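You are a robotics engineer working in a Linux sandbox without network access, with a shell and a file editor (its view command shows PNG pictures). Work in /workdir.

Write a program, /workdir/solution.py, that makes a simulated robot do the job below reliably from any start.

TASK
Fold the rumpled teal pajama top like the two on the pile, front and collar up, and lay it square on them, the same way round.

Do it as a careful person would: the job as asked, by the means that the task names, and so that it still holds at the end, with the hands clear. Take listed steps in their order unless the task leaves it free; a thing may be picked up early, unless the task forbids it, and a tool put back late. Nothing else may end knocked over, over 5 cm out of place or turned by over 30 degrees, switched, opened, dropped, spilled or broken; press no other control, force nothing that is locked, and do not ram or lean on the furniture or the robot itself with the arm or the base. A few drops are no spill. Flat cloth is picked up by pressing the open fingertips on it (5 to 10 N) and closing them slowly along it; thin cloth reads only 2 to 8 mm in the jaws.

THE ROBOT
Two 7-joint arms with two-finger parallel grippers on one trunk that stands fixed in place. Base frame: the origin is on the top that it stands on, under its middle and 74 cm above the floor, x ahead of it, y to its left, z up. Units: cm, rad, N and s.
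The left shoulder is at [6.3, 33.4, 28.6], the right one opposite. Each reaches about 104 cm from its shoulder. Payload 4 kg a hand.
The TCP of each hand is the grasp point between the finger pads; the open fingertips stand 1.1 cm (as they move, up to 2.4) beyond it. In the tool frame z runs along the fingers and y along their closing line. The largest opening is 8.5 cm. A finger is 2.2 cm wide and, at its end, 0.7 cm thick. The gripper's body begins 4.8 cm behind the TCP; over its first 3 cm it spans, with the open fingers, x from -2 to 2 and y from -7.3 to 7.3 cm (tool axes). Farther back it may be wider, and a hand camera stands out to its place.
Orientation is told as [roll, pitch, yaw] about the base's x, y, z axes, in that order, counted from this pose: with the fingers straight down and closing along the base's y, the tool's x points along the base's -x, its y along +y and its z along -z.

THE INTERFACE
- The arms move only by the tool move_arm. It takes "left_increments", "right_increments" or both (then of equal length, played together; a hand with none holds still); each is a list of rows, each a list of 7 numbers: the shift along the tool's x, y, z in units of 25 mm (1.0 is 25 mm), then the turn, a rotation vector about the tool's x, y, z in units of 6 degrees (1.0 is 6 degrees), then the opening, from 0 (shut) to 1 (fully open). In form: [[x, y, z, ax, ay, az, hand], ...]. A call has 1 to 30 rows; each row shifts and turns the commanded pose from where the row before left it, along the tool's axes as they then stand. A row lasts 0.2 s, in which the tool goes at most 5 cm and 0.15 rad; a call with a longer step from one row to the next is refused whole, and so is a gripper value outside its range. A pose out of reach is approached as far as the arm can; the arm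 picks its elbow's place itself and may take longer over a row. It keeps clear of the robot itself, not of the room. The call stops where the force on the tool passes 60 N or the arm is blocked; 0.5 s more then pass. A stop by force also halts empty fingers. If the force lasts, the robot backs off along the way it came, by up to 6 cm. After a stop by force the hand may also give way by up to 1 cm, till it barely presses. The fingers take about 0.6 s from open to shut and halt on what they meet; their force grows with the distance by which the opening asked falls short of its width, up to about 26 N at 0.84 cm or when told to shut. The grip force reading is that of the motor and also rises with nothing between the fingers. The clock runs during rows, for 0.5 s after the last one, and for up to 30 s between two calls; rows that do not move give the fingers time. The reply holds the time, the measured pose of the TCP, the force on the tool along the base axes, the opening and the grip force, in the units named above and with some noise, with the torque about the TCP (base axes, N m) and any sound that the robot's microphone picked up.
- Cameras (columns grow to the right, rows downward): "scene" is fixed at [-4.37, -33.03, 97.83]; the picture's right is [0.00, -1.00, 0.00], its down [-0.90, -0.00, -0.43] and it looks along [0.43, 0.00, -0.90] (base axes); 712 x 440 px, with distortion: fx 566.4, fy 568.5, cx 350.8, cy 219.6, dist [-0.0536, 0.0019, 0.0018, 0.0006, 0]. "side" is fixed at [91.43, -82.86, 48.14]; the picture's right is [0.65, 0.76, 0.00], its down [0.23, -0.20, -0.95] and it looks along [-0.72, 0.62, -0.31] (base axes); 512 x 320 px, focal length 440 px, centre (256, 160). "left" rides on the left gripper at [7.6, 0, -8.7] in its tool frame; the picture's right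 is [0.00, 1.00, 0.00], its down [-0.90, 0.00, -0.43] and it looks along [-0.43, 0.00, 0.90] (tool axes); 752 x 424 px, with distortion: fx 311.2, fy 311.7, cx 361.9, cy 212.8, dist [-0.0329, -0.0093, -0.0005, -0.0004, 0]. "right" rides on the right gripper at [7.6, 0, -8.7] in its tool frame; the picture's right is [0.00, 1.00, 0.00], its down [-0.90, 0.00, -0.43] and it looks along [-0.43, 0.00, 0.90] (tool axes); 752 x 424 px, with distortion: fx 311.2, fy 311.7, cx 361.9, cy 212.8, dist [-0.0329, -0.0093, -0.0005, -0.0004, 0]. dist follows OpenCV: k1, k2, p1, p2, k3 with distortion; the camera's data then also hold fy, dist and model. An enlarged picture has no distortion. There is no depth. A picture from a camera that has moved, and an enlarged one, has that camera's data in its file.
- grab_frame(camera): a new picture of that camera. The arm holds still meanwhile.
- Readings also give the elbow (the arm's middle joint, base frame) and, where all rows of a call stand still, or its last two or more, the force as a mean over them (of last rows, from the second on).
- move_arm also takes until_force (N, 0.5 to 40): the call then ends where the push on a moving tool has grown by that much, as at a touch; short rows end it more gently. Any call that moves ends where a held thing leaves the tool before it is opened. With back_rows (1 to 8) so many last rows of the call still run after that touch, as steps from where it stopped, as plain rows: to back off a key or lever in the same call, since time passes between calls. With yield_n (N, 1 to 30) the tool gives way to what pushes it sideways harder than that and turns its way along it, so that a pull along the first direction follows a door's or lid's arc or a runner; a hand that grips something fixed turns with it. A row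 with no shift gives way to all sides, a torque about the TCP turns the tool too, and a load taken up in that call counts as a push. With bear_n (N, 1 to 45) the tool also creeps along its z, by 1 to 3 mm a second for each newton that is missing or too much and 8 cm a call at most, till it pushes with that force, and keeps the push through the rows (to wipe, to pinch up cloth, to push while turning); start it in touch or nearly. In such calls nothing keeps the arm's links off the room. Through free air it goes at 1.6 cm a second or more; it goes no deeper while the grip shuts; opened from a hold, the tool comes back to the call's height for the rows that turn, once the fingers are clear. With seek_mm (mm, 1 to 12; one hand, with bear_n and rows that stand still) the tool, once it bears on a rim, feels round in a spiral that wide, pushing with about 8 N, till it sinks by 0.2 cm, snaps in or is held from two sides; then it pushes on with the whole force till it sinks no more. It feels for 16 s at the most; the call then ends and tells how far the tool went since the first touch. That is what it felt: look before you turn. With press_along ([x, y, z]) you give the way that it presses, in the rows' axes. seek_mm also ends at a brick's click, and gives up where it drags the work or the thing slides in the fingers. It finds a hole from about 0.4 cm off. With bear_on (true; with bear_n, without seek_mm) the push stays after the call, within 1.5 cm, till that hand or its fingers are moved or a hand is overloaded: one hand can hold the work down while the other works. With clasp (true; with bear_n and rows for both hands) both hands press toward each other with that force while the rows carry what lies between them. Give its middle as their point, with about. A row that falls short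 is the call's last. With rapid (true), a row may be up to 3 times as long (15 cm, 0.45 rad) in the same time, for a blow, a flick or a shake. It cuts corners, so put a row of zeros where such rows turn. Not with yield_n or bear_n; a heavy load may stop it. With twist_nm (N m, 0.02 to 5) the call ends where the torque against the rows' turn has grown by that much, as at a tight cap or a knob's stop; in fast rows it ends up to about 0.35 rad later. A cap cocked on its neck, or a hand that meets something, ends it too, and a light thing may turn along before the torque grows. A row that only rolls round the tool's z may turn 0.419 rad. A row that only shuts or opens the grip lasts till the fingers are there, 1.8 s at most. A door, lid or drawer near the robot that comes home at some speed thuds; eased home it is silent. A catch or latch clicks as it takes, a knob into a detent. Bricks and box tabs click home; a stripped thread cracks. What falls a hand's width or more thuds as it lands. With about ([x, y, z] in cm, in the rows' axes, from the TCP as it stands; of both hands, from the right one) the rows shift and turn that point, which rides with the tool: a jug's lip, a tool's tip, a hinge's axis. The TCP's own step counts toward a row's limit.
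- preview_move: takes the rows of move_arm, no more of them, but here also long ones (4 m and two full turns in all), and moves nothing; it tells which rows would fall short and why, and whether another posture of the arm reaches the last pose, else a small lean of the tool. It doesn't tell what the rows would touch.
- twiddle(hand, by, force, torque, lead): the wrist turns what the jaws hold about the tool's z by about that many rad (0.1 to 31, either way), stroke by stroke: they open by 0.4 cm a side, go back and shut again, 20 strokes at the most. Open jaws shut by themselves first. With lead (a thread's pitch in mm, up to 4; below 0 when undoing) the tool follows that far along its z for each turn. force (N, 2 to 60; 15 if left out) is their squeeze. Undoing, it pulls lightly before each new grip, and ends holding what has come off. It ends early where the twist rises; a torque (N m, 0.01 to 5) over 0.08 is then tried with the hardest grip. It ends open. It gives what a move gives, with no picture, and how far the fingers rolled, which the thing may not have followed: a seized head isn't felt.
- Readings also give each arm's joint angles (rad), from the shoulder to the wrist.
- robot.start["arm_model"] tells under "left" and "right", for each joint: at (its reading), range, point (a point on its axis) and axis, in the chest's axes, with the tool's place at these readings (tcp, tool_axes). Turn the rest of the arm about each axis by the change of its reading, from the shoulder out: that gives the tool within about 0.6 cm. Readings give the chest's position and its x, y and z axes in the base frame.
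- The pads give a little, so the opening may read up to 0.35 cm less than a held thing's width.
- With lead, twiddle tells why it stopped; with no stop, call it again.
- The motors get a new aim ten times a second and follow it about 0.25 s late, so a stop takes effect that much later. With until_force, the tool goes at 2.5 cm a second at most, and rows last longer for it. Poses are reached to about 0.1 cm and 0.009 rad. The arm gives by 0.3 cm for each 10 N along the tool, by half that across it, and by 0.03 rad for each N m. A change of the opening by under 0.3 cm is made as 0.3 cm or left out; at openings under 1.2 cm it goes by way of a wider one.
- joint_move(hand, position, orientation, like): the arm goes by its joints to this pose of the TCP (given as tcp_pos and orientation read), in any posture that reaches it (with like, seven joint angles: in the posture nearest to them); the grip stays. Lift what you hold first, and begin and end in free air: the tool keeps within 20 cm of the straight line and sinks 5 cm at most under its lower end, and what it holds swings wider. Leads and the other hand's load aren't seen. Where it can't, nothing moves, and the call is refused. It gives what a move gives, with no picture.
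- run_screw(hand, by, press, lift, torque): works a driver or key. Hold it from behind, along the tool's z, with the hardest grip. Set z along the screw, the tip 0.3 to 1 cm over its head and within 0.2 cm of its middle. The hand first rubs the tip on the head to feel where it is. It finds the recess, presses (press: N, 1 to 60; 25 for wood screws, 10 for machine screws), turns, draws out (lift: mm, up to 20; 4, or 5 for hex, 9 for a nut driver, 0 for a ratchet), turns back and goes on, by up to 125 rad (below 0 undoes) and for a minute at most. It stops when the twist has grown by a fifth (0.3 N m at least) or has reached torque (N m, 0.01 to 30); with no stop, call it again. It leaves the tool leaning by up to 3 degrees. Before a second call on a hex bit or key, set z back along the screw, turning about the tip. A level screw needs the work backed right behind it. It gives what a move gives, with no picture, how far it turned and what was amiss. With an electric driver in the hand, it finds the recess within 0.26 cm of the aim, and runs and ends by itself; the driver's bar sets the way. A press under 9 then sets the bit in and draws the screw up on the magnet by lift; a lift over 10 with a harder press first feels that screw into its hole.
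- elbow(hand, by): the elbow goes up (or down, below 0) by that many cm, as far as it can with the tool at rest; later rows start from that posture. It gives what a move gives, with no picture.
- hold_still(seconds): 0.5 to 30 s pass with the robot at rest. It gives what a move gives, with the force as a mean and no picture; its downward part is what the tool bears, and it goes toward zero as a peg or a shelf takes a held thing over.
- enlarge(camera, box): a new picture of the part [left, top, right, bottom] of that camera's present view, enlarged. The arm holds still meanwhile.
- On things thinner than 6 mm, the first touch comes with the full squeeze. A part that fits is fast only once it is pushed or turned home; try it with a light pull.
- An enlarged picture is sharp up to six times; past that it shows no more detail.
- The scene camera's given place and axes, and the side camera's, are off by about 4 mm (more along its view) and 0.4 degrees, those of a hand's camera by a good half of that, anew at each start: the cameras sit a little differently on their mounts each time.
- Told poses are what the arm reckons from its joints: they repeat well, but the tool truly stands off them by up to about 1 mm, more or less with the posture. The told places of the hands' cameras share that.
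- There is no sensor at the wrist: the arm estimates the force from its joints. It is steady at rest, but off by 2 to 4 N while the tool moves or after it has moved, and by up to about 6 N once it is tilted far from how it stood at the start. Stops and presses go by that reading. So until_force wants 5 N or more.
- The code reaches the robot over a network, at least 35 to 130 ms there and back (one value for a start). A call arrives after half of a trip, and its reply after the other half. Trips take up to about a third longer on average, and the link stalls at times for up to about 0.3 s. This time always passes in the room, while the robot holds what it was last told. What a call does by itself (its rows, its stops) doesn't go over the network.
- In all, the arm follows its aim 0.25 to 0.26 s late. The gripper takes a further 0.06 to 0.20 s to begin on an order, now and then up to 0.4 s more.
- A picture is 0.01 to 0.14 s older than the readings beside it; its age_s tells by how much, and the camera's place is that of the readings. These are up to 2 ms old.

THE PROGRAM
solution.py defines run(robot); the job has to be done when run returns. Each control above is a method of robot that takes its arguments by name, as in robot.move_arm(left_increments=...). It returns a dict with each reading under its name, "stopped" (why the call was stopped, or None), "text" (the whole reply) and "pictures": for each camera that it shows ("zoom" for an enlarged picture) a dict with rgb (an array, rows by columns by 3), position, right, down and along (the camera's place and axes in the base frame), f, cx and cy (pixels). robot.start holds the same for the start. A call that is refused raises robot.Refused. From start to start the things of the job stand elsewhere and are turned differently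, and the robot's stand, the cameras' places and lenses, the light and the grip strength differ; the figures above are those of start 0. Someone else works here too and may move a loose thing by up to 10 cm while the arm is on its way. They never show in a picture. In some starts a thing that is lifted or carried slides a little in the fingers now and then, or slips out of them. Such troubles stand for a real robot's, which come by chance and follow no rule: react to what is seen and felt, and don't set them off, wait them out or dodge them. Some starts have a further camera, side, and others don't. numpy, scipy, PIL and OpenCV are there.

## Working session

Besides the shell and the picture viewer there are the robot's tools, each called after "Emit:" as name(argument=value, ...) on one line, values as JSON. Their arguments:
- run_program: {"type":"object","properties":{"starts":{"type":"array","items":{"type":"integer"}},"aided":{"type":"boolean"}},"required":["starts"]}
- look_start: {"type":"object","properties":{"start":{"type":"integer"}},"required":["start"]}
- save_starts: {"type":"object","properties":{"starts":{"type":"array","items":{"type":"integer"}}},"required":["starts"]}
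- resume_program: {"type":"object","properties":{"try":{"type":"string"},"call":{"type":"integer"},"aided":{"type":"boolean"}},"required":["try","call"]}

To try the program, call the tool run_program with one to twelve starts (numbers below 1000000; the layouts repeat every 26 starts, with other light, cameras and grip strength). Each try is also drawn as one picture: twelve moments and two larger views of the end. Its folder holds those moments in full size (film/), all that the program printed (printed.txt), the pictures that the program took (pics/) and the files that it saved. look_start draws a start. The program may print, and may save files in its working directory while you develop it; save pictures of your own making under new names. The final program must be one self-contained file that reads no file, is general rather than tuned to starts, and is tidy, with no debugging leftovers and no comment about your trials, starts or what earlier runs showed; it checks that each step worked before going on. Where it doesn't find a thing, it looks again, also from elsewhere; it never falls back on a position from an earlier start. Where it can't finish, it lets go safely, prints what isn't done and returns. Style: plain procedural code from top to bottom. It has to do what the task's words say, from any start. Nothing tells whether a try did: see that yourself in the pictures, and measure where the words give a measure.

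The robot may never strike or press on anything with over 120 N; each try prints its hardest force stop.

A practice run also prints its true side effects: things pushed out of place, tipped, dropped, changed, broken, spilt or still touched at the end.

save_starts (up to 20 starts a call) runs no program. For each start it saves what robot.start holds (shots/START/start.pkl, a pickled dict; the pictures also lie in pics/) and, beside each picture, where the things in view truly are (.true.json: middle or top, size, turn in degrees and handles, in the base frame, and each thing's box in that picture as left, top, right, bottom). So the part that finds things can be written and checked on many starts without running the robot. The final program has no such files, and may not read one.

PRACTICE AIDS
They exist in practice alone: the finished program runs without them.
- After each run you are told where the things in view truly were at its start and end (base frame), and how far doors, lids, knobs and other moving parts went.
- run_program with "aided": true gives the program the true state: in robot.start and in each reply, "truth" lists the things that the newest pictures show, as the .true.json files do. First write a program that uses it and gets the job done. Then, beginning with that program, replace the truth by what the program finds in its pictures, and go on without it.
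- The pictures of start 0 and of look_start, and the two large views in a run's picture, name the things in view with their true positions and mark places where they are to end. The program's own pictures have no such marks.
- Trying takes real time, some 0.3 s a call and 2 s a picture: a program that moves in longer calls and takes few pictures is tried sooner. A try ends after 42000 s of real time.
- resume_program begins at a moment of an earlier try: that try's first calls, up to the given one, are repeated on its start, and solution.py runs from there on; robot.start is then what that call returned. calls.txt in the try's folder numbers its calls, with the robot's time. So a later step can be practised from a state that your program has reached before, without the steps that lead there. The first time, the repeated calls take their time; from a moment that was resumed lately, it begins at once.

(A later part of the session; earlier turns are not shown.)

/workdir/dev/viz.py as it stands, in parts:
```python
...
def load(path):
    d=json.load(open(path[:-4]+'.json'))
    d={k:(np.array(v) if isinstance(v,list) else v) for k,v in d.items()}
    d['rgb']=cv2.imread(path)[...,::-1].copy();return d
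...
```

```bash
cd /workdir; cat dev/see.py
```

```text
from core import *
from scipy import ndimage
from scipy.optimize import least_squares
#---
SCALE, ORIGIN = 3, np.array([-60.0, -110.0])
GRID = np.stack(np.mgrid[0:540, 0:660], -1) / SCALE + ORIGIN
PILE_TOP, PILE_SEEN, FOLDED = 4.2, (17.7, 21.3), (18.9, 22.9)


def at(frame, points):
    """Base coordinates of points [across, along] of a frame [x, y, heading]."""
    frame, points = np.asarray(frame, float), np.asarray(points, float)
    return frame[..., :2] + points[..., :1] * way(frame[..., 2] - 90) + points[..., 1:] * way(frame[..., 2])


def within(frame, points):
    return (points - frame[:2]) @ np.transpose([way(frame[2] - 90), way(frame[2])])


def line(corners, step=1.0):
    corners = np.asarray(corners, float)
    legs = [np.linspace(a, b, int(norm(b - a) / step) + 2)[:-1] for a, b in zip(corners, corners[1:])]
    return np.vstack(legs + [corners[-1:]])


def box(width, length):
    return np.array([[-1, -1], [1, -1], [1, 1], [-1, 1], [-1, -1]]) * [width / 2, length / 2]


def sample(field, points):
    return ndimage.map_coordinates(field, np.moveaxis((points - ORIGIN) * SCALE, -1, 0), order=1, mode="nearest")


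def paint(corners):
    cells = np.round((corners - ORIGIN)[:, ::-1] * SCALE * 8).astype(np.int32)
    return cv2.fillPoly(np.zeros(GRID.shape[:2], np.uint8), [cells], 1, shift=3) > 0


def distance(mask):
    """How far each cell is outside the mask, in cm; below zero inside it."""
    outside, inside = (cv2.distanceTransform(m.astype(np.uint8), cv2.DIST_L2, 5) for m in (~mask, mask))
    return np.clip(np.where(mask, 0.5 - inside, outside - 0.5) / SCALE, -300, 300)


def grow(mask, cm):
    return distance(mask) < cm


def blur(field, cm):
    return cv2.GaussianBlur(field.astype(np.float32), (0, 0), cm * SCALE)


def largest(mask):
    labels, count = ndimage.label(mask)
    return ndimage.binary_fill_holes(labels == np.argmax(np.bincount(labels[mask]))) if count else mask


def area(mask):
    return mask.sum() / SCALE**2


def outline(mask):
    contours, _ = cv2.findContours(mask.astype(np.uint8), cv2.RETR_EXTERNAL, cv2.CHAIN_APPROX_NONE)
    return max(contours, key=len)[:, 0, ::-1] / SCALE + ORIGIN


def overhead(picture, z):
    """A hand's picture redrawn from above for things at height z, and how steeply it sees each cell (0: not at all)."""
    ray = np.dstack([GRID, np.full(GRID.shape[:2], z)]) - picture["position"]
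    depth = np.maximum(ray @ picture["along"], 1)
    x, y = ray @ picture["right"] / depth, ray @ picture["down"] / depth
    k1, k2, p1, p2, k3 = picture.get("dist", np.zeros(5))
    r = x * x + y * y
    bend = 1 + r * (k1 + r * (k2 + r * k3))
    u = picture["cx"] + picture["f"] * (x * bend + 2 * p1 * x * y + p2 * (r + 2 * x * x))
    v = picture["cy"] + picture.get("fy", picture["f"]) * (y * bend + 2 * p2 * x * y + p1 * (r + 2 * y * y))
    rows, columns = picture["rgb"].shape[:2]
    past_fingers = y < np.interp(abs(x), [0.29, 0.31, 0.47, 0.7], [0.6, 0.12, 0.12, 0.4])
    seen = past_fingers & (r < 2) & (u > 2) & (u < columns - 3) & (v > 2) & (v < rows - 3)
    seen &= blockers_clear(picture["position"])
    rgb = cv2.remap(picture["rgb"], u.astype(np.float32), v.astype(np.float32), cv2.INTER_LINEAR)
    return np.log(rgb.astype(np.float32) + 4), seen * -ray[..., 2] / norm(ray, axis=2)


def blockers_clear(eye):
    """The cells that are not hidden from the eye by the robot's post or the feet of its arms."""
    clear = True
    for foot in FEET:
        ray = GRID - eye[:2]
        part = np.clip(ray @ (foot - eye[:2]) / (np.sum(ray * ray, 2) + 1e-6), 0, 1)
        clear = clear & (norm(eye[:2] + part[..., None] * ray - foot, axis=2) > 6)
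    return clear


def is_teal(colour):
    red, green, blue = np.moveaxis(colour, -1, 0)
    return (green > red + 0.1) & (blue > red) & (green > blue - 0.25) & (green > 3.2)


def best_run(values):
    total = np.concatenate([[0], np.cumsum(values)])
    last = np.argmax(total - np.minimum.accumulate(total))
    return slice(last - np.argmin(total[last::-1]), last)


def find_table(pictures):
    """The rectangle that best holds the smooth, wood-coloured cells."""
    light, seen = [], []
    for picture in pictures:
        colour, steep = overhead(picture, 0)
        red, blue = blur(colour[..., 0] - colour[..., 1], 0.5), blur(colour[..., 2] - colour[..., 1], 0.5)
        gx, gy = np.gradient(blur(colour[..., 1], 0.4), 1 / SCALE)
        xx, xy, yy = blur(gx * gx, 1), blur(gx * gy, 1), blur(gy * gy, 1)
        mottle = (xx + yy - np.hypot(xx - yy, 2 * xy)) / 2
        wood = (mottle < 0.028**2) & (red > -0.02) & (red < 0.45) & (blue < -0.06) & (blue > -0.8) & (steep > 0.55)
        light.append(np.where(wood, colour[..., 1], 0))
        cloth = grow(blur(is_teal(colour) & (red < -0.25), 2) > 0.6, 4)
        seen.append((steep > 0.55) & ~cloth)
    light = np.array(light)
    votes = np.sum(np.where(light > np.percentile(light[light > 0], 70) - 0.42, 1.5, -1) * seen, 0)
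    votes = np.clip(2 * votes[::3, ::3], -1, 1.5).ravel()
    best = None
    for heading in range(90):
        frame = np.array([0, 0, heading])
        cells = np.histogram2d(*within(frame, GRID[::3, ::3].reshape(-1, 2)).T, 340, [[-170, 170]] * 2, weights=votes)[0]
        along = slice(170, 200)
        for _ in range(3):
            across = best_run(cells[:, along].sum(1))
            along = best_run(cells[across].sum(0))
        if best is None or cells[across, along].sum() > best[0]:
            a, b = [across.start - 170, across.stop - 170], [along.start - 170, along.stop - 170]
            best = cells[across, along].sum(), at(frame, [[a[i], b[j]] for i, j in ((0, 0), (1, 0), (1, 1), (0, 1))])
    return grow(paint(best[1]), 0.5)


def fit(field, shape, guess):
    """The frame that lays the shape's points best on the zero line of a distance field."""
    return least_squares(lambda frame: sample(field, at(frame, shape)), guess, loss="cauchy", f_scale=0.8, x_scale=[1, 1, 4]).x


def misfit(field, shape, frame):
    return np.minimum(abs(sample(field, at(frame, shape))), 4).mean()


def redness(picture, table):
    """How much redder than the wood each cell on the table is at the pile's height; nan where it is not seen."""
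    colour, steep = overhead(picture, PILE_TOP - 0.4)
    red = blur(colour @ [1, -0.7, 0], 0.3)
    seen = (steep > 0.55) & table
    wood = red[seen & (colour[..., 0] > colour[..., 2])]
    return np.where(seen, red - np.median(wood) if len(wood) > 3000 else 0, np.nan)


def spot_pile(pictures, table, ruled_out):
    red = np.array([redness(picture, table) for picture in pictures])
    red = np.nansum(np.clip(red, 0, 0.15), 0) / np.maximum(np.isfinite(red).sum(0), 1)
    return GRID.reshape(-1, 2)[np.argmax(blur(red, 5) * ~ruled_out)]


def find_pile(picture, table, near):
    """The frame of the pile's upper top, heading toward its collar; None if it isn't plainly there."""
    red = redness(picture, table)
    away = norm(GRID - near, axis=2)
    inner, outer = red[(away < 11) & (red > -0.15)], red[(away > 17) & (away < 28) & (red > -0.15)]
    if min(len(inner), len(outer)) < 500:
        return None
    orange = red > 0.45 * np.percentile(inner, 60) + 0.55 * np.median(outer)
    top = largest(grow(~grow(~orange, 0.8), 0.8) & (away < 28))
    top = largest(~grow(~grow(top, 2.5), 2.5))
    whale = largest(~grow(~(top & ~orange), 1))
    if not 250 < area(top) < 480 or area(whale) < 8:
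        return None
    middle, field, shape = GRID[top].mean(0), distance(top), line(box(*PILE_SEEN))
    heading = angle(middle - GRID[whale].mean(0))
    frame = min((fit(field, shape, [*middle, heading + turn]) for turn in (-15, 15)), key=lambda f: misfit(field, shape, f))
    if misfit(field, shape, frame) > 0.8 or abs(frame[2] - heading) > 40:
        return None
    return np.array([*at(frame, [0, 0.5]), frame[2]])


def find_top(pictures, table, z):
    """The teal top's outline and print, and the points at which it runs out of sight; None if it isn't seen."""
    colour, steep = overhead(pictures[0], z)
    for picture in pictures[1:]:
        other, steeper = overhead(picture, z)
        colour, steep = np.where((steeper > steep)[..., None], other, colour), np.maximum(steep, steeper)
    teal = (blur(is_teal(colour), 0.3) > 0.5) & (steep > 0.5) & grow(table, 3)
    core = largest(teal & (colour[..., 1] > colour[..., 0] + 0.25) & table)
    if area(core) < 60:
        return None
    near = ndimage.binary_propagation(core, mask=grow(teal, 1.2))
    mask = largest(~grow(~grow(teal & near, 1.2), 1.2))
    white = (steep > 0.5) & ~teal & (colour[..., 2] > colour[..., 0] - 0.1) & (colour[..., 1] > 4.6)
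    rim = outline(mask)
    cut = rim[sample(distance(steep <= 0.5), rim) < 1]
    return SimpleNamespace(mask=mask, field=distance(mask), rim=rim, middle=GRID[mask].mean(0), white=white.astype(float), cut=cut)


def inward(top, point, radius=4.0):
    """The way from a point of the outline into the cloth, and how much of the circle round it is cloth."""
    ring = np.array([r * way(a) for r in np.linspace(1, radius, 6) for a in range(0, 360, 10)])
    inside = sample(top.field, point + ring) < 0
    return unit(ring[inside].sum(0)), inside.mean()


def edge_along(top, start, direction):
    """Where a line from inside the cloth leaves it."""
    points = start + np.outer(np.arange(0, 40, 0.1), direction)
    return points[np.argmax(sample(top.field, points) > 0)]


def fit_box(top, guess, size):
    """The frame and the size of the rectangle that fits the outline."""
    shape = line(box(1, 1), 0.05)
    found = least_squares(lambda v: sample(top.field, at(v, shape * v[3:])), [*guess, *size],
                          loss="cauchy", f_scale=0.6, x_scale=[1, 1, 4, 1, 1]).x
    return found[:3], found[3:]
```

```bash
cd /workdir; cat dev/act.py; cat dev/plan.py; cat dev/dbg.py
```

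```text
from see import *
#---
def park(rig, hand, work):
    """Takes an idle hand out to its side, away from where the work is."""
    side = 1 if hand == "left" else -1
    out = way(side * np.clip(side * bearing(hand, work) + 80, 50, 115))
    pose = np.array([*(SHOULDER[hand][:2] + 38 * out), 32, angle(out) + 180, OPEN, *(15 * out)])
    if norm(rig.pose[hand][:2] - pose[:2]) > 12:
        swing(rig, hand, pose)


def snap(rig, target, hand=None, height=55):
    """A picture of a place from above, by the hand that sees it best."""
    poses = {h: view_pose(h, target, height) for h in ([hand] if hand else HANDS)}
    hand = min(poses, key=lambda h: arm_shape(h, poses[h], poses[h][None, 5:])[0][0] * 20 + abs(norm(target - SHOULDER[h][:2]) - 48))
    park(rig, OTHER[hand], target)
    swing(rig, hand, poses[hand])
    play(rig, {hand: [shifted(rig.pose[hand], gap=OPEN)] * 2})
    return rig.robot.grab_frame(camera=hand)["pictures"][hand]


def look(rig, target, z=0.4):
    """Finds the top near a place, looking again wherever it runs out of sight."""
    pictures = []
    for _ in range(3):
        pictures.append(snap(rig, target))
        top = find_top(pictures, rig.table, z)
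        if top is None or len(top.cut) < 3:
            break
        point = top.cut[np.argmax(norm(top.cut - top.middle, axis=1))]
        target = point + 4 * unit(point - top.middle)
    return top


def support(rig, point):
    return PILE_TOP if np.all(abs(within(rig.pile, point)) < np.divide(PILE_SEEN, 2)) else 0.0


def pinch(rig, grips, depth, gap, turns):
    """Presses a finger on the cloth `depth` inside each grip's edge and sweeps the edge up with the other."""
    points = {}
    for hand, (edge, into) in grips.items():
        z = support(rig, edge + into * depth) + 0.12 - 0.1 * min(rig.misses, 2)
        points[hand] = np.array([*(edge + into * (depth - gap / 2)), z, finger_yaw(hand, edge, into, turns[hand]), gap])
    leans, _ = choose_leans(points, level=True)
    drawn_back = 5.67 - np.sqrt(5.7**2 - (gap / 2 - 0.5) ** 2)
    poses = {}
    for hand, point in points.items():
        poses[hand] = shifted(np.array([*point, *leans[hand]]), rise=1.1 * np.sin(np.radians(norm(leans[hand]))) - drawn_back)
        if OTHER[hand] not in grips:
            park(rig, OTHER[hand], point)
    for hand in sorted(grips, key=lambda h: norm(rig.pose[h][:2] - poses[h][:2])):
        swing(rig, hand, shifted(poses[hand], rise=13))
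    down = play(rig, {h: [shifted(poses[h], rise=rise) for rise in (7, 1.6, 0.7, 0)] for h in grips})
    closing = {h: [shifted(poses[h], grips[h][1] * gap / 2 * part, drawn_back * part, left) for part, left in ((0.3, 0.45 * gap), (1, 0))] for h in grips}
    if down and play(rig, closing) and all(holds(rig, hand) for hand in grips):
        rig.misses = 0
        return True
    rig.misses += 1
    let_go(rig, grips)
    return False


def let_go(rig, hands):
    play(rig, {h: [shifted(rig.pose[h], rise=rise, gap=3.5) for rise in (0.3, 0.6, 4, 13)] for h in hands})


def carry(rig, paths, onward, sweep=3.5, step=4.5):
    """Takes the held cloth along the paths, then opens and strokes the loose end flat. False if that was cut short."""
    release = ((0.3, 0, 1.5), (1, 0, 2.5), (1 + sweep / 2, 0, 2.5), (1 + sweep, 0.2, 2.5), (2 + sweep, 4, 2.5), (2 + sweep, 12, 2.5))
    ends = {h: [paths[h][-1] + [*(onward[h] * s), rise, 0, gap] for s, rise, gap in release] for h in paths}
    if glide(rig, {h: list(paths[h]) + ends[h] for h in paths}, step):
        return True
    if any(holds(rig, hand) for hand in paths):
        glide(rig, {h: [paths[h][-1] + [0, 0, 3, 0, 0]] for h in paths})
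    let_go(rig, paths)
    return False
from act import *
#---
HALF = [(15.4, 0), (16, 24), (20, 24), (23.5, 31), (14, 38.2), (5.3, 42.5), (0, 41.4)]
FLAT = np.vstack([line(np.multiply(HALF, [side, 1]), 7) for side in (1, -1)] + [[(a, b) for a in (-8, 0, 8) for b in (0, 9, 18, 27, 35)]])
HEM_GRIP, COLLAR_GRIP, FOLD_LINE, STACK_MIDDLE = 13.6, 6.7, 9.4, 7.7
AXLE, RUN_IN = 6.5, 6


def set_pile(rig, pile):
    """Notes the pile's place, and how far each cell is from it, from the robot's feet and from the table's edge."""
    rig.pile = pile
    rig.off_pile = distance(paint(at(pile, box(*FOLDED))))
    feet = np.min([norm(GRID - foot, axis=2) for foot in FEET], 0) - 5.5
    rig.clear = np.minimum(rig.off_pile, feet)
    rig.floor = np.minimum(-distance(rig.table), feet)
    rig.room = np.minimum(rig.floor, rig.off_pile)


def shortfall(field, points, margin):
    return np.maximum(margin - sample(field, points), 0).max(-1)


@lru_cache(maxsize=None)
def reach_map(hand, z):
    cells = GRID[4::9, 4::9]
    points = np.column_stack([cells.reshape(-1, 2), np.full(cells.size // 2, z)])
    cost = np.min([lean @ lean / 2000 + arm_shape(hand, points, lean[None])[0] for lean in LEANS[::5]], 0)
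    return cv2.resize(cost.reshape(cells.shape[:2]), (9 * cells.shape[1], 9 * cells.shape[0]))


def reach(hand, points, z=1):
    """How hard it is for a hand to be at these points."""
    return sample(reach_map(hand, z), points)


def places(rig, step=3):
    """Frames all over the free part of the table."""
    cells = GRID[::step * SCALE, ::step * SCALE][rig.room[::step * SCALE, ::step * SCALE] > 0]
    cells = cells[np.minimum(reach("left", cells), reach("right", cells)) < 6]
    return np.array([[*cell, heading] for heading in range(-180, 180, 10) for cell in cells])


def cheapest(frames, rough, exact, count=24):
    """The best frame: the roughly best few of each heading are given their exact cost."""
    order = np.argsort(rough)
    short = np.concatenate([order[frames[order, 2] == heading][:2] for heading in np.unique(frames[:, 2])])
    return min(((exact(frames[k], k), frames[k]) for k in short[np.argsort(rough[short])][:count]), key=lambda pair: pair[0])


def lay_paths(starts, frame, across, hang):
    """For each hand the points [x, y, z, part of the turn made] that lift the cloth, hang it and draw it out; and the turn."""
    middle, top = np.mean(list(starts.values()), 0), at(frame, [0, hang + RUN_IN - 2])
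    before = {hand: starts[hand] - middle for hand in starts}
    after = {hand: at(frame, [across[hand], 0]) - frame[:2] for hand in starts}
    turn = nearest(angle(after["left"]), 90, 360) - nearest(angle(before["left"]), 90, 360) if len(starts) == 2 else 0
    paths = {}
    for hand in starts:
        paths[hand] = []
        for part, rise in ((0, 0), (0.3, 0.55), (0.65, 0.95), (1, 1), (1, 1.002), (1, 1)):
            offset = way(angle(before[hand]) + part * turn) * (norm(before[hand]) * (1 - part) + norm(after[hand]) * part)
            paths[hand].append([*(middle + (top - middle) * part + offset), 12 + (hang - 12) * rise, part])
        paths[hand] += [[*at(frame, [across[hand], b]), z, 1] for b, z in ((hang - 7.6, hang - 9), (3.4, 3), (0, 1))]
    return {hand: np.array(path) for hand, path in paths.items()}, turn


def grip_points(grips):
    return {hand: np.array([*(edge + into), 0.2, angle(into) + 90]) for hand, (edge, into) in grips.items()}


def lay_effort(grips, frame, across, hang):
    paths, _ = lay_paths({hand: grip[0] for hand, grip in grips.items()}, frame, across, hang)
    return sum(choose_leans({hand: path[k] for hand, path in paths.items()})[1] for k in (2, 3, 7, 8))


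def lay_cost(rig, frames, across, hang):
    """A rough cost of drawing the cloth out to each of the frames."""
    cost = sum(reach(h, at(frames, [a, 0])) + reach(h, at(frames, [a, hang + RUN_IN - 2]), hang) for h, a in across.items())
    if len(across) == 2:
        cost += np.maximum(-np.sign(across["right"]) * way(frames[:, 2])[:, 0] - 0.1, 0) * 6
    return cost + 0.15 * shortfall(rig.room, at(frames[:, None], [[a, hang + RUN_IN - 2] for a in (-8, 0, 8)]), 2)


def share(grips, ends=()):
    """The cost and the order of hands with which two grips are best taken, and carried to their ends."""
    def cost(hands):
        taking = choose_leans(grip_points(dict(zip(hands, grips))), level=True)[1]
        return taking + sum(choose_leans(dict(zip(hands, pair)))[1] for pair in ends)
    return min((cost(hands), hands) for hands in (HANDS, HANDS[::-1]))


def fold_effort(frame):
    """How hard the three folds are on the arms with the top lying flat at a frame."""
    def grip(a, b, heading):
        return at(frame, [a, b]), way(frame[2] + heading)

    def spots(z, *points):
        return [np.array([*at(frame, point), z]) for point in points]
    cost = sum(share([grip(s * 15.4, 2.2, s * 90), grip(s * 22, 29, s * 60)], [spots(2, (s * 2, 2.2), (-s * 3, 30.5))])[0] for s in (1, -1))
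    over = [spots(z, (-COLLAR_GRIP, b), (COLLAR_GRIP, b)) for b, z in ((19, 15), (-3, 2))]
    return cost + share([grip(s * COLLAR_GRIP, 42, 180) for s in (-1, 1)], over)[0]


def fold_room(rig, frames):
    """How far the flat top at each frame, or the fingers that fold it, would be short of room."""
    fingers = [(s * a, b) for s in (1, -1) for a, b in ((15.4, 2.2), (22, 29), (COLLAR_GRIP, 42), (COLLAR_GRIP, -3), (HEM_GRIP, -1))]
    cloth = at(frames[:, None], FLAT)
    return shortfall(rig.room, cloth, 0.5) + 0.1 * shortfall(rig.room, cloth, 5) + 0.5 * shortfall(rig.clear, at(frames[:, None], fingers), 4.5)


def stack_at(frame):
    return np.array([*at(frame, [0, STACK_MIDDLE]), frame[2] + 180])


def half_extent(size, edge):
    return size[1] / 2 if edge == 180 else size[0] / 2


def tow_route(rig, stack, goal, edge, climbing):
    """The cheapest way to tow the folded top by the middle of one edge: its cost, the hand and the poses of the axle.

    Towed cloth trails like a cart with its axle behind its middle, so a route is made of turns about that axle and straight runs."""
    lead, aim = stack[2] + edge, goal[2] + edge
    first, last = stack[:2] - AXLE * way(lead), goal[:2] - AXLE * way(aim)
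    half = half_extent(FOLDED, edge)
    runs = np.repeat([2 * half + 8, 2 * half, 1.2 * half, 0.5 * half], 81)
    turning = last - runs[:, None] * way(aim)
    via = (first + turning) / 2 + np.tile(np.mgrid[-4:5, -4:5].reshape(2, -1).T * 7.0, (4, 1))
    out = nearest(angle(via - first), lead, 360)
    on = nearest(angle(turning - via), out, 360)
    end = nearest(aim, on, 360)
    keys = [(first, lead), (first, out), (via, out), (via, on), (turning, on), (turning, end), (last, end)]
    keys = np.stack([np.column_stack([np.broadcast_to(p, via.shape), np.broadcast_to(h, len(via))]) for p, h in keys], 1)
    poses = np.concatenate([np.linspace(keys[:, k], keys[:, k + 1], 5, axis=1)[:, 1:] for k in range(6)], 1)
    cloth = at(poses[:, :, None], line(box(2 * half_extent(FOLDED[::-1], edge), 2 * half), 12) + [0, AXLE])
    steps = np.diff(keys, axis=1)
    cost = shortfall(rig.floor, cloth, 0).max(1) + abs(steps[..., 2]).sum(1) / 130 + norm(steps[..., :2], axis=2).sum(1) / 100
    cost += 0.5 * shortfall(rig.off_pile, cloth[:, :20] if climbing else cloth, 0).max(1) + abs(steps[:, 4, 2]) * np.exp(-runs / 15) / 12
    hitch = at(poses, [0, AXLE + half - 2])
    costs = np.array([cost + reach(hand, hitch).max(1) for hand in HANDS]) + (0 if edge == 180 else 1.5)
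    hand, best = np.unravel_index(np.argmin(costs), costs.shape)
    return costs[hand, best], HANDS[hand], keys[best]


def plan_tow(rig, stack):
    """The cost of getting the folded top onto the pile, and the first tow of it: the hand, the edge and the route."""
    plans = []
    for edge in (180, 90, -90):
        stage = np.array([*(rig.pile[:2] - (2 * half_extent(FOLDED, edge) + 4) * way(rig.pile[2] + edge)), rig.pile[2]])
        if edge != 180 and sample(rig.floor, stage[None, :2])[0] < 5:
            continue
        cost, hand, route = tow_route(rig, stack, rig.pile, edge, True)
        plans.append((cost, hand, edge, route))
        if min(plan[0] for plan in plans) > 3.5:
            rest = tow_route(rig, stage, rig.pile, edge, True)[0] + 0.7
            for other in (180, 90, -90):
                cost, hand, route = tow_route(rig, stack, stage, other, False)
                plans.append((cost + rest, hand, other, route))
    return min(plans, key=lambda plan: plan[0])


def work_cost(rig, frame):
    return 2 * fold_room(rig, frame[None])[0] + 0.5 * fold_effort(frame) + 0.7 * plan_tow(rig, stack_at(frame))[0]


def plan_work(rig, grips, across):
    """Where to lay the top out by its hem so that it can be folded and towed to the pile; and the cost."""
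    frames = places(rig, 2)
    flats = np.column_stack([at(frames, [0, -2.3]), frames[:, 2]])
    rough = 2 * fold_room(rig, flats) + 0.5 * lay_cost(rig, frames, across, 43) + abs(nearest(frames[:, 2] + 180 - rig.pile[2], 0, 360)) / 150
    for a, b in (((15, 2), (21, 29)), ((-15, 2), (-21, 29)), ((-7, 41), (7, 41)), ((-7, -2), (7, -2))):
        rough += 0.5 * np.minimum(*(reach(h, at(flats, a)) + reach(OTHER[h], at(flats, b)) for h in HANDS))
    return cheapest(frames, rough, lambda frame, k: work_cost(rig, flats[k]) + 0.5 * lay_effort(grips, frame, across, 43))
import time,pickle,os
import numpy as np
from types import SimpleNamespace
np.set_printoptions(suppress=True,linewidth=200)
class Spy:
    """wraps the robot, logs calls"""
    def __init__(s,robot):
        s._r=robot;s.log=open('log.txt','a');s.start=robot.start;s.Refused=robot.Refused;s.truth=robot.start.get('truth');s.t=robot.start.get('time',0) or 0;s.n=0;s.k=0;s.pile=None;s.seen(robot.start)
    def say(s,*a): print(*a,file=s.log,flush=True)
    def seen(s,r):
        s.truth=r.get('truth') or s.truth
        for t in s.truth or []:
            if t['name'].startswith('folded') and t['centre'][2]>2: s.pile=t
    def shirt(s):
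        for t in s.truth or []:
            if t['name'].startswith('teal'): return t
    def __getattr__(s,name):
        f=getattr(s._r,name)
        def g(**kw):
            t=time.time()
            try: r=f(**kw)
            except s.Refused as e: s.say('REFUSED',name,e);raise
            s.seen(r)
            if name=='preview_move': return r
            s.k+=1
            if name in('grab_frame','enlarge'):
                s.n+=1;c=list(r['pictures'].values())[0];T=s.shirt();pickle.dump((c,T),open(f"p{s.n:02d}_{kw['camera']}.pkl",'wb'))
                s.say(f"#{s.k} pic p{s.n:02d} {kw['camera']}",*([T['own_corners'],'neck',T['neck'],'open',T['lies_open'],'top',T['top_z']] if T else []));return r
            hs=[h for h in('left','right') if h+'_increments' in kw or kw.get('hand')==h]
            n=len(kw.get(hs[0]+'_increments',[])) if hs else 0
            s.say(f"#{s.k} {name} t={r['time']:.1f} (+{r['time']-s.t:.1f}, {n} rows) real {time.time()-t:.0f}s",r['stopped'] or '');s.t=r['time']
            for h in hs: s.say('    ',h[0],r[h+'_tcp_pos'],np.degrees(r[h+'_orientation']).round(),'F',r[h+'_force'],'gap',r[h+'_finger_gap'],r[h+'_grasp_force'],'q',np.round(r[h+'_joint angles'],1))
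            for l in r['text'].split('\n'):
                if not l.startswith(('left_','right_','time','chest')) and 'joints allow a turn' not in l: s.say('     !',l[:250])
            return r
        return g
def startno(): return int(os.getcwd().split('start')[-1].split('_')[0])
```

```bash
cd /workdir; cat solution.py; cat dev/t8.py; cat dev/exp.py; cat dev/viz.py; cat dev/tops.py; cat dev/show.py; ls runs; ls runs/018* runs/019* | head -60
```

```text
import sys; sys.path.insert(0,'/workdir/dev')
from act import *
from dbg import *
import exp
def bez(a,c1,c2,b,n):
    t=np.linspace(0,1,n)[:,None]
    B=(1-t)**3*a+3*t*(1-t)**2*c1+3*t*t*(1-t)*c2+t**3*b;D=3*(1-t)**2*(c1-a)+6*t*(1-t)*(c2-c1)+3*t*t*(b-c2)
    return B,np.degrees(np.unwrap(np.arctan2(D[:,1],D[:,0])))
def tow(rig,hand,S,size,phi,axle,head,end_z=1.3,stages=None):
    d=way(S[2]+phi);e=size[1]/2 if abs(phi)==180 else size[0]/2
    edge=edge_along(rig.top,S[:2],d);head=np.array(head)
    if not pinch(rig,{hand:(edge,-d)},3,4,{hand:head[-1]-head[0]}): rig.robot.say('MISS');return
    p=rig.pose[hand];ell=e-3+6.5
    H=np.array(axle)+ell*way(head).T
    s=np.concatenate([np.cumsum(norm(np.diff(H,axis=0),axis=1)[::-1])[::-1],[0]])
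    z=np.interp(sample(distance(paint(at(rig.pile,box(*FOLDED)))),H),[3.5,14.5],[9,2.5])
    z=np.minimum(z,np.interp(s,[0,7,15],[5.4,6.5,9])) if end_z>4 else np.minimum(z,end_z+s*.4)
    W=[np.array([*q,zz,p[3]+a-head[0],0]) for q,zz,a in zip(H,z,head)];k=1
    if stages:
        exp.aimcam(rig,'left',(58,-2,30),(80,-40,-4))
        for st in stages:
            k2=np.argmax(s<=st)+1;glide(rig,{hand:W[k:k2]});k=k2
            rig.robot.grab_frame(camera='left');rig.robot.say('STAGE',s[k-1],within(rig.pile,np.array(rig.robot.pile['centre'][:2])),rig.robot.pile['centre'][2],rig.robot.pile['yaw'],rig.robot.pile['tilt'])
        k=len(W)-1
    rig.robot.say('carry',carry(rig,{hand:W[k:]},{hand:way(head[-1])},2))
def see(rig,guess,z=1.5):
    rig.top=look(rig,guess[:2],z);S,size=fit_box(rig.top,[*rig.top.middle,guess[2]],(18.5,21.5));rig.robot.say('STACK',S,size,'expected',guess,rig.robot.pile);return S,size
def run(robot):
    robot=Spy(robot);r=robot.hold_still(seconds=.5)
    T,F=pickle.load(open('/workdir/dev/worlds.pkl','rb'))[1]
    rig=SimpleNamespace(robot=robot,reply=r,pose={h:read_pose(r,h,r[h+'_finger_gap']) for h in HANDS},table=T,pile=F,misses=0)
    S,size=see(rig,np.array([32,-7.3,151.3]))
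    G=np.array([*at(F,[-27,0]),F[2]]);a=at(S,[0,6.5]);b=at(G,[0,6.5])
    tow(rig,'right',S,size,180,*bez(a,a-way(S[2])*8,b+way(G[2])*25,b,14))
    S,size=see(rig,G)
    a=at(S,[-6.5,0]);b=at(F,[-6.5,0])
    tow(rig,'right',S,size,-90,*bez(a,a+way(S[2]-90)*9,b-way(F[2]-90)*9,b,14),5.4,(15,9,5,2.5,0))
    see(rig,F,5.7)
import glob,pickle,time,sys
from plan import *
import viz
np.set_printoptions(suppress=True,linewidth=200,precision=1)
W=pickle.load(open('worlds.pkl','rb'));ims=[]
def draw(im,P,c,closed=True,w=1): cv2.polylines(im,[np.round((P-ORIGIN)[:,::-1]*3).astype('i4')],closed,c,w)
for s,(T,F) in W.items():
    rig=SimpleNamespace(table=T);set_pile(rig,F)
    im=np.dstack([T*120+60]*3).astype('u1');im[rig.clear<0]=(200,120,40)
    for sg in (1,-1):
        t=time.time();across={'left':-sg*HEM_GRIP,'right':sg*HEM_GRIP}
        grips={'left':(np.array([35,14.]),np.array([1.,0])),'right':(np.array([35,-14.]),np.array([1.,0]))}
        c,fr=plan_work(rig,grips,across);flat=np.array([*at(fr,[0,-2.3]),fr[2]]);tw=plan_tow(rig,stack_at(flat))
        print(s,sg,'cost %.1f'%c,flat,'room %.1f fold %.1f lay %.1f tow %.1f'%(fold_room(rig,flat[None])[0],fold_effort(flat),lay_effort(grips,fr,across,43),tw[0]),tw[1:3],tw[3][:,2],'%.1fs'%(time.time()-t))
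        col=(0,255,255) if sg==1 else (255,0,255)
        draw(im,at(flat,np.vstack([HALF,np.multiply(HALF[::-1],[-1,1])])),col,w=2 if sg==1 else 1)
        if sg==1:
            for k in tw[3]: draw(im,at(k,box(19,22)+[0,AXLE] if tw[2]==180 else box(22,19)+[0,AXLE]),(0,0,255))
    im=im[60:480,60:600][::-1,::-1].copy();cv2.putText(im,str(s),(5,25),0,.9,(255,0,0),2);ims.append(im)
viz.save('/tmp/a.jpg',cv2.resize(viz.grid(ims,4),None,fx=.8,fy=.8,interpolation=cv2.INTER_AREA))
import sys; sys.path.insert(0,'/workdir/dev')
from core import *
from dbg import *
import lib
A=lib.A
def pinch(rig,G,depth=2.,gap=3.,z0=0,mode=1,turn=0):
    pts={h:A(*(p+n*(depth-gap/2)),z0+.15,finger_yaw(h,p,n,turn),gap) for h,(p,n) in G.items()}
    leans,bad=choose_leans(pts,level=True);rig.robot.say('pinch',leans,bad)
    P={h:A(*pts[h],*leans[h]) for h in G};r=lib.retract(gap)
    for h in G: P[h][2]+=1.1*np.sin(np.radians(norm(leans[h])))-r
    glide(rig,{h:[shifted(P[h],rise=14)[:5]] for h in G},rapid=True,step=9)
    play(rig,{h:[shifted(P[h],rise=r) for r in (6,1.6,.7,0)] for h in G})
    W=[(.3,gap*.45),(1,0)]
    play(rig,{h:[shifted(P[h],G[h][1]*gap/2*t,r*t,g) for t,g in W] for h in G})
def arc(pose,q,z1,H,dyaw=0,n=6):
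    return [A(*(pose[:2]+(q-pose[:2])*(1-np.cos(t))/2),pose[2]+(z1-pose[2])*t/np.pi+H*np.sin(t),pose[3]+dyaw*t/np.pi,0) for t in np.linspace(0,np.pi,n+1)[1:]]
def letgo(P,n,sweep=3.5): return [P+[*(n*.3),0,0,1.5],P+[*(n*1.),0,0,2.5],P+[*(n*(1+sweep/2)),0,0,2.5],P+[*(n*(1+sweep)),.2,0,2.5],P+[*(n*(2+sweep)),4,0,2.5],P+[*(n*(2+sweep)),12,0,2.5]]
def look(rig,c,h='right',height=55):
    b=lib.Bot(SimpleNamespace(start=rig.reply,joint_move=rig.robot.joint_move,move_arm=rig.robot.move_arm,Refused=rig.robot.Refused));b.say=lambda *a:0
    o=OTHER[h]
    b.jmove(o,lib.viewpose(o,lib.SH[o]+way(40 if o=='left' else -40)*45,42,3));b.jmove(h,lib.viewpose(h,c,height,3))
    rig.reply=rig.robot.move_arm(**{h+'_increments':[[0,0,0,0,0,0,1]]})
    rig.pose={k:read_pose(rig.reply,k,8.5 if k==h else 3) for k in HANDS};rig.robot.grab_frame(camera=h)

def begin(robot):
    robot=Spy(robot);r=robot.hold_still(seconds=.5)
    return robot,SimpleNamespace(robot=robot,reply=r,pose={h:read_pose(r,h,r[h+'_finger_gap']) for h in HANDS})
def snap(rig,p,h='left'):
    for c in ('side',h): rig.robot.grab_frame(camera=c)
def aimcam(rig,h,cam,target):
    """place the camera of hand h at cam looking at target"""
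    z=unit(A(target)-A(cam));r=unit(np.cross(z,[0,0,1]));d=np.cross(z,r)
    C=np.array([r,d,z]).T;M=np.array([[0,1,0],[-.9,0,-.436],[-.436,0,.9]]).T;R=C@M.T
    pos=A(cam)-R@A(7.6,0,-8.7)
    try:
        rig.reply=rig.robot.joint_move(hand=h,position=pos.tolist(),orientation=Rotation.from_matrix(R@DOWN).as_euler('xyz').tolist());rig.pose[h]=read_pose(rig.reply,h,3)
    except rig.robot.Refused: pass
def trailer(path,tail,ell):
    """headings of a towed body along a path of points"""
    out=[]
    for p in path:
        d=unit(p-tail);tail=p-d*ell;out.append(angle(d))
    return np.array(out)
def poly(pts,ds=3):
    out=[]
    for a,b in zip(pts[:-1],pts[1:]):
        n=int(np.ceil(norm(b-a)/ds));out+=list(np.linspace(a,b,n+1)[1:])
    return np.array(out)
import numpy as np, cv2, json, pickle
def load(path):
    d=json.load(open(path[:-4]+'.json'))
    d={k:(np.array(v) if isinstance(v,list) else v) for k,v in d.items()}
    d['rgb']=cv2.imread(path)[...,::-1].copy();return d
def project(c,P):
    D=np.asarray(P,float)-c['position']
    z=D@c['along'];zz=np.maximum(z,1e-3);x=D@c['right']/zz;y=D@c['down']/zz
    r2=x*x+y*y;ok=(z>1)&(r2<2.6)
    if 'dist' in c:
        k1,k2,p1,p2,k3=c['dist'];s=1+k1*r2+k2*r2**2+k3*r2**3
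        x,y=x*s+2*p1*x*y+p2*(r2+2*x*x),y*s+p1*(r2+2*y*y)+2*p2*x*y
    u=c['f']*x+c['cx'];v=c.get('fy',c['f'])*y+c['cy']
    return np.where(ok,u,-9),np.where(ok,v,-9)
def top(c,x0=-30,x1=110,y0=-95,y1=95,s=3,z=0):
    X,Y=np.meshgrid(np.arange(x1,x0,-1/s),np.arange(y1,y0,-1/s),indexing='ij')
    u,v=project(c,np.stack([X,Y,0*X+z],-1))
    return cv2.remap(c['rgb'],u.astype('f4'),v.astype('f4'),cv2.INTER_LINEAR)
def grid(ims,n):
    ims=list(ims)
    while len(ims)%n: ims.append(np.zeros_like(ims[0]))
    return np.vstack([np.hstack(ims[i:i+n]) for i in range(0,len(ims),n)])
def save(p,im): cv2.imwrite(p,im[...,::-1],[1,90])
import sys,glob,pickle
from viz import *
# usage: tops.py ncols size_px half_cm globs... ; top-down view centred on the teal top
n=int(sys.argv[1]);W=int(sys.argv[2]);H=float(sys.argv[3]);ims=[]
for g in sys.argv[4:]:
    for f in sorted(glob.glob('/workdir/runs/'+g)):
        c,T=pickle.load(open(f,'rb'));m=np.round(T['centre'][:2]) if T else (40,0);s=W/(2*H)
        t=top(c,m[0]-H,m[0]+H,m[1]-H,m[1]+H,s,z=.5 if not T else min(T['centre'][2],6))[:W,:W].copy()
        for k in range(-100,120,10):
            cv2.line(t,(0,int((m[0]+H-k)*s)),(8,int((m[0]+H-k)*s)),(0,0,255),2);cv2.line(t,(int((m[1]+H-k)*s),W),(int((m[1]+H-k)*s),W-8),(0,0,255),2)
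        if T:
            for i,p in enumerate(T['own_corners']+[T['neck']]): cv2.circle(t,(int((m[1]+H-p[1])*s),int((m[0]+H-p[0])*s)),3,[(255,0,0),(255,0,0),(255,255,0),(255,255,0),(255,0,255)][i],-1)
        cv2.putText(t,f.split('runs/')[1].replace('start','').rsplit('.',1)[0]+(' %.2f'%T['lies_open'] if T else ''),(3,14),0,.5,(255,0,0),2);ims.append(t)
save('/tmp/a.jpg',grid(ims,n))
import sys,glob,pickle
from viz import *
# usage: show.py ncols width globs...
n=int(sys.argv[1]);W=int(sys.argv[2]);ims=[]
for g in sys.argv[3:]:
    for f in sorted(glob.glob('/workdir/runs/'+g)):
        im=pickle.load(open(f,'rb'))[0]['rgb'] if f.endswith('pkl') else cv2.imread(f)[...,::-1]
        H=int(W*.58);s=min(W/im.shape[1],H/im.shape[0]);im=cv2.resize(im,None,fx=s,fy=s,interpolation=cv2.INTER_AREA)
        o=np.zeros((H,W,3),'u1');o[:im.shape[0],:im.shape[1]]=im[:H,:W]
        cv2.putText(o,f.split('runs/')[1].replace('start','').rsplit('.',1)[0],(3,14),0,.5,(255,0,0),2);ims.append(o)
save('/tmp/a.jpg',grid(ims,n))
003_start0
004_start1
004_start13
004_start3
004_start7
005_start0
005_start1
005_start15
005_start2
005_start24
005_start6
006_start1
006_start11
006_start13
006_start18
006_start21
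006_start22
006_start27
006_start29
006_start3
006_start33
006_start7
006_start8
007_start11
008_start11
009_start1
009_start11
009_start13
009_start18
009_start21
009_start22
009_start27
009_start29
009_start3
009_start33
009_start7
009_start8
010_start18
011_start18
012_start18
013_start18
014_start18
015_start18
016_start18
017_start0
017_start1
017_start10
017_start14
017_start15
017_start2
017_start23
017_start24
017_start25
017_start4
017_start5
017_start6
018_start18
019_start18
runs/018_start18:
calls.txt
film
film.png
log.txt
p01_left.pkl
p02_right.pkl
p03_right.pkl
p04_right.pkl
pics
printed.txt
solution.py

runs/019_start18:
calls.txt
film
film.png
log.txt
p01_left.pkl
p02_right.pkl
p03_left.pkl
p04_left.pkl
p05_left.pkl
p06_left.pkl
p07_left.pkl
p08_right.pkl
pics
printed.txt
solution.py
```

View /tmp/a.jpg

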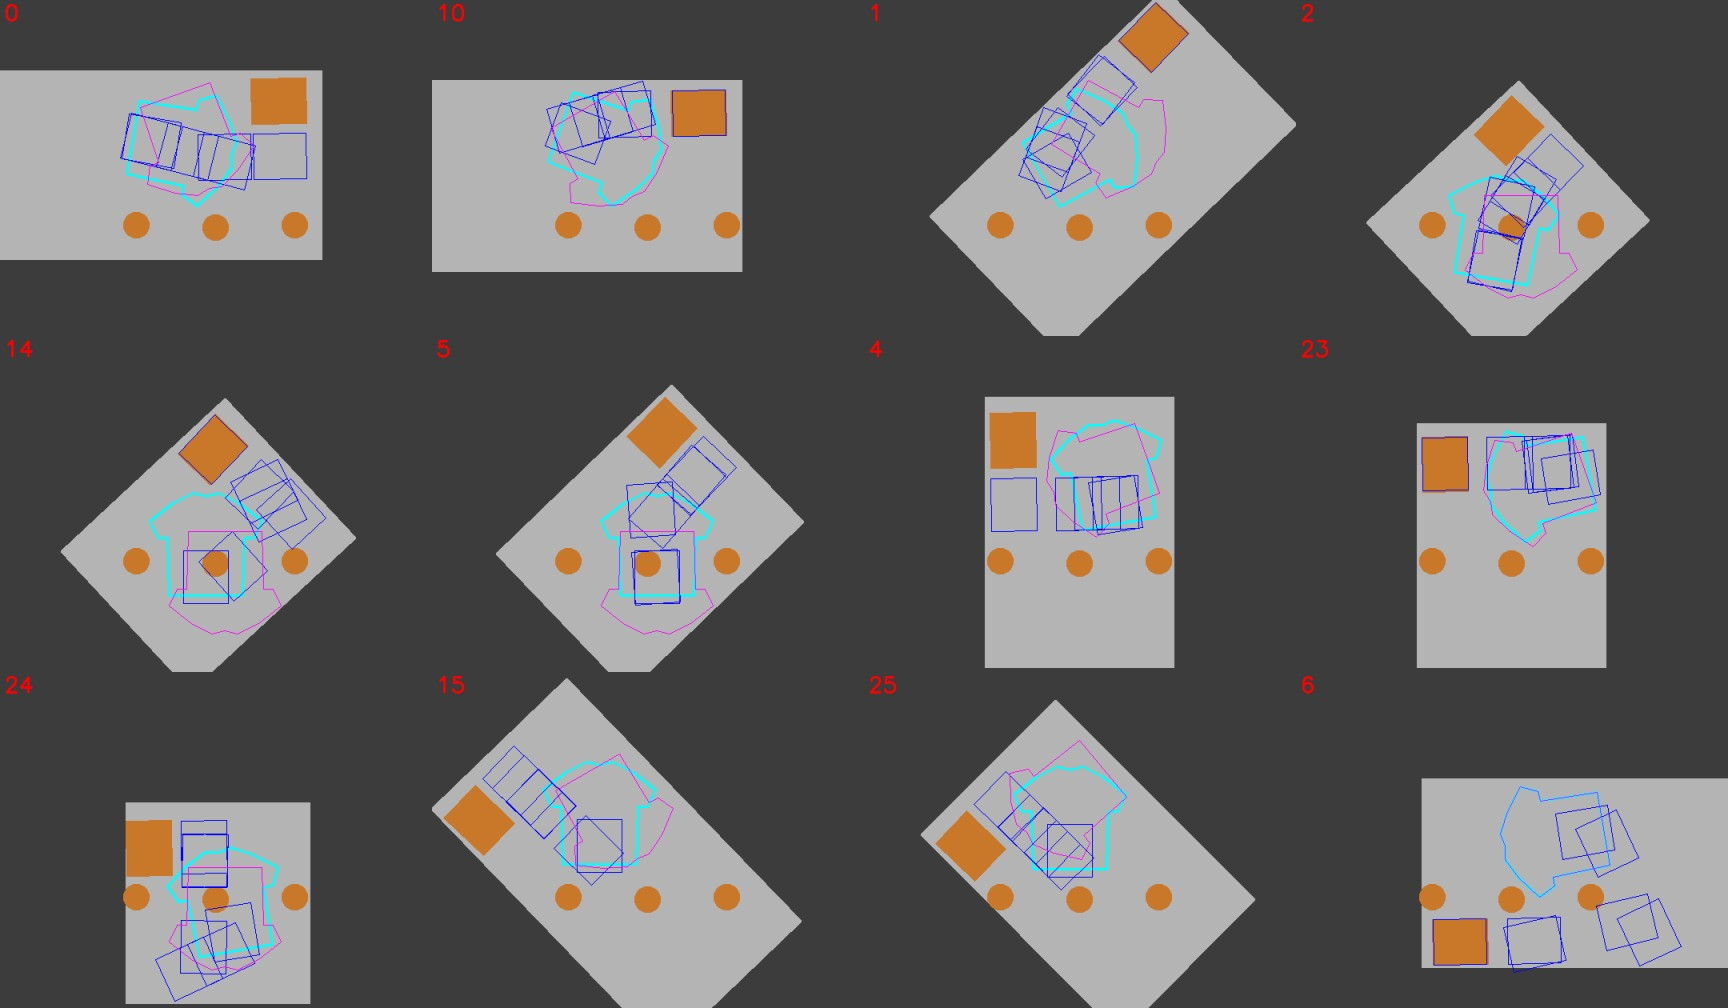

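```bash
cd /workdir; ls runs/017_start2 runs/017_start2/film shots/2 shots/2/pics; python3 - <<'E'
import json
for s in range(26):
    d=json.load(open(f'/workdir/shots/{s}/pics/000_scene.true.json'))
    print(s,[(t['name'][:8],t['centre']) for t in (d if isinstance(d,list) else d['things'])])
E
```

```text
runs/017_start2:
calls.txt
film
film.png
log.txt
p01_left.pkl
p02_right.pkl
p03_left.pkl
p04_left.pkl
p05_right.pkl
p06_right.pkl
p07_left.pkl
pics
pile.pkl
printed.txt
solution.py

runs/017_start2/film:
00_0s.png
01_8s.png
02_8s.png
03_15s.png
04_15s.png
05_22s.png
06_22s.png
07_29s.png
08_29s.png
09_37s.png
10_37s.png
11_41s.png

shots/2:
pics
start.pkl

shots/2/pics:
000_left.json
000_left.png
000_left.true.json
000_right.json
000_right.png
000_right.true.json
000_scene.json
000_scene.png
000_scene.true.json
000_side.json
000_side.png
000_side.true.json
0 [('teal paj', [30.4, -25.7, 2.2]), ('folded p', [57.7, -26.4, 3.1]), ('folded p', [57.6, -25.6, 1.0])]
1 [('teal paj', [66.9, -50.0, 2.2])]
2 [('teal paj', [29.5, -18.0, 2.2]), ('folded p', [45.3, 1.0, 3.1]), ('folded p', [44.7, 1.4, 1.0])]
3 [('teal paj', [53.3, -49.8, 2.2])]
4 [('teal paj', [46.1, 0.5, 2.2]), ('folded p', [56.4, 27.7, 3.1]), ('folded p', [55.6, 27.6, 1.0])]
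5 [('teal paj', [38.1, -29.4, 2.2]), ('folded p', [59.5, -6.1, 3.1]), ('folded p', [58.8, -5.7, 1.0])]
6 [('teal paj', [20.0, 16.0, 2.2])]
7 [('teal paj', [54.0, -53.5, 2.2])]
8 [('teal paj', [52.4, -47.3, 2.2])]
9 [('teal paj', [30.9, -26.2, 2.2]), ('folded p', [57.7, -26.4, 3.1]), ('folded p', [57.6, -25.6, 1.0])]
10 [('teal paj', [26.8, -15.5, 2.2]), ('folded p', [52.7, -21.4, 3.1]), ('folded p', [52.6, -20.6, 1.0])]
11 [('teal paj', [59.5, -43.7, 2.2])]
12 [('teal paj', [56.0, 1.4, 2.2]), ('folded p', [56.4, 27.7, 3.1]), ('folded p', [55.6, 27.6, 1.0])]
13 [('teal paj', [60.0, -46.3, 2.2])]
14 [('teal paj', [32.1, -13.3, 2.2]), ('folded p', [52.4, 1.0, 3.1]), ('folded p', [51.8, 1.4, 1.0])]
15 [('teal paj', [60.5, 52.9, 2.2]), ('folded p', [37.9, 70.1, 3.1]), ('folded p', [37.5, 69.4, 1.0])]
16 [('teal paj', [23.0, -14.1, 2.2]), ('folded p', [52.7, -21.4, 3.1]), ('folded p', [52.6, -20.6, 1.0])]
17 [('teal paj', [54.6, 45.9, 2.2]), ('folded p', [45.0, 70.1, 3.1]), ('folded p', [44.5, 69.5, 1.0])]
18 [('teal paj', [59.6, -45.7, 2.2])]
19 [('teal paj', [34.6, -14.2, 2.2]), ('folded p', [52.4, 1.0, 3.1]), ('folded p', [51.8, 1.4, 1.0])]
20 [('teal paj', [51.2, -5.7, 2.2]), ('folded p', [56.4, 27.7, 3.1]), ('folded p', [55.6, 27.6, 1.0])]
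21 [('teal paj', [61.5, -46.3, 2.2])]
22 [('teal paj', [60.6, -48.5, 2.2])]
23 [('teal paj', [43.5, 2.9, 2.2]), ('folded p', [46.4, 27.7, 3.1]), ('folded p', [45.6, 27.6, 1.0])]
24 [('teal paj', [23.6, -2.2, 2.2]), ('folded p', [26.4, 27.7, 3.1]), ('folded p', [25.6, 27.6, 1.0])]
25 [('teal paj', [44.4, 25.9, 2.2]), ('folded p', [27.3, 45.3, 3.1]), ('folded p', [26.9, 44.7, 1.0])]
```

```bash
cd /workdir/dev; python3 show.py 3 620 '017_start2/film/*0.*' '017_start14/film/*0.*' '017_start24/film/*0.*' 2>&1 | tail -1; ls ../runs/017_start2/film
```

```text
ValueError: need at least one array to concatenate
00_0s.png
01_8s.png
02_8s.png
03_15s.png
04_15s.png
05_22s.png
06_22s.png
07_29s.png
08_29s.png
09_37s.png
10_37s.png
11_41s.png
```

```bash
cd /workdir/dev; python3 show.py 3 620 '017_start2/film/00*' '017_start14/film/00*' '017_start24/film/00*' '017_start5/film/00*' '017_start6/film/00*' '017_start25/film/00*' 2>&1 | tail -1
```

```text
(no output)
```

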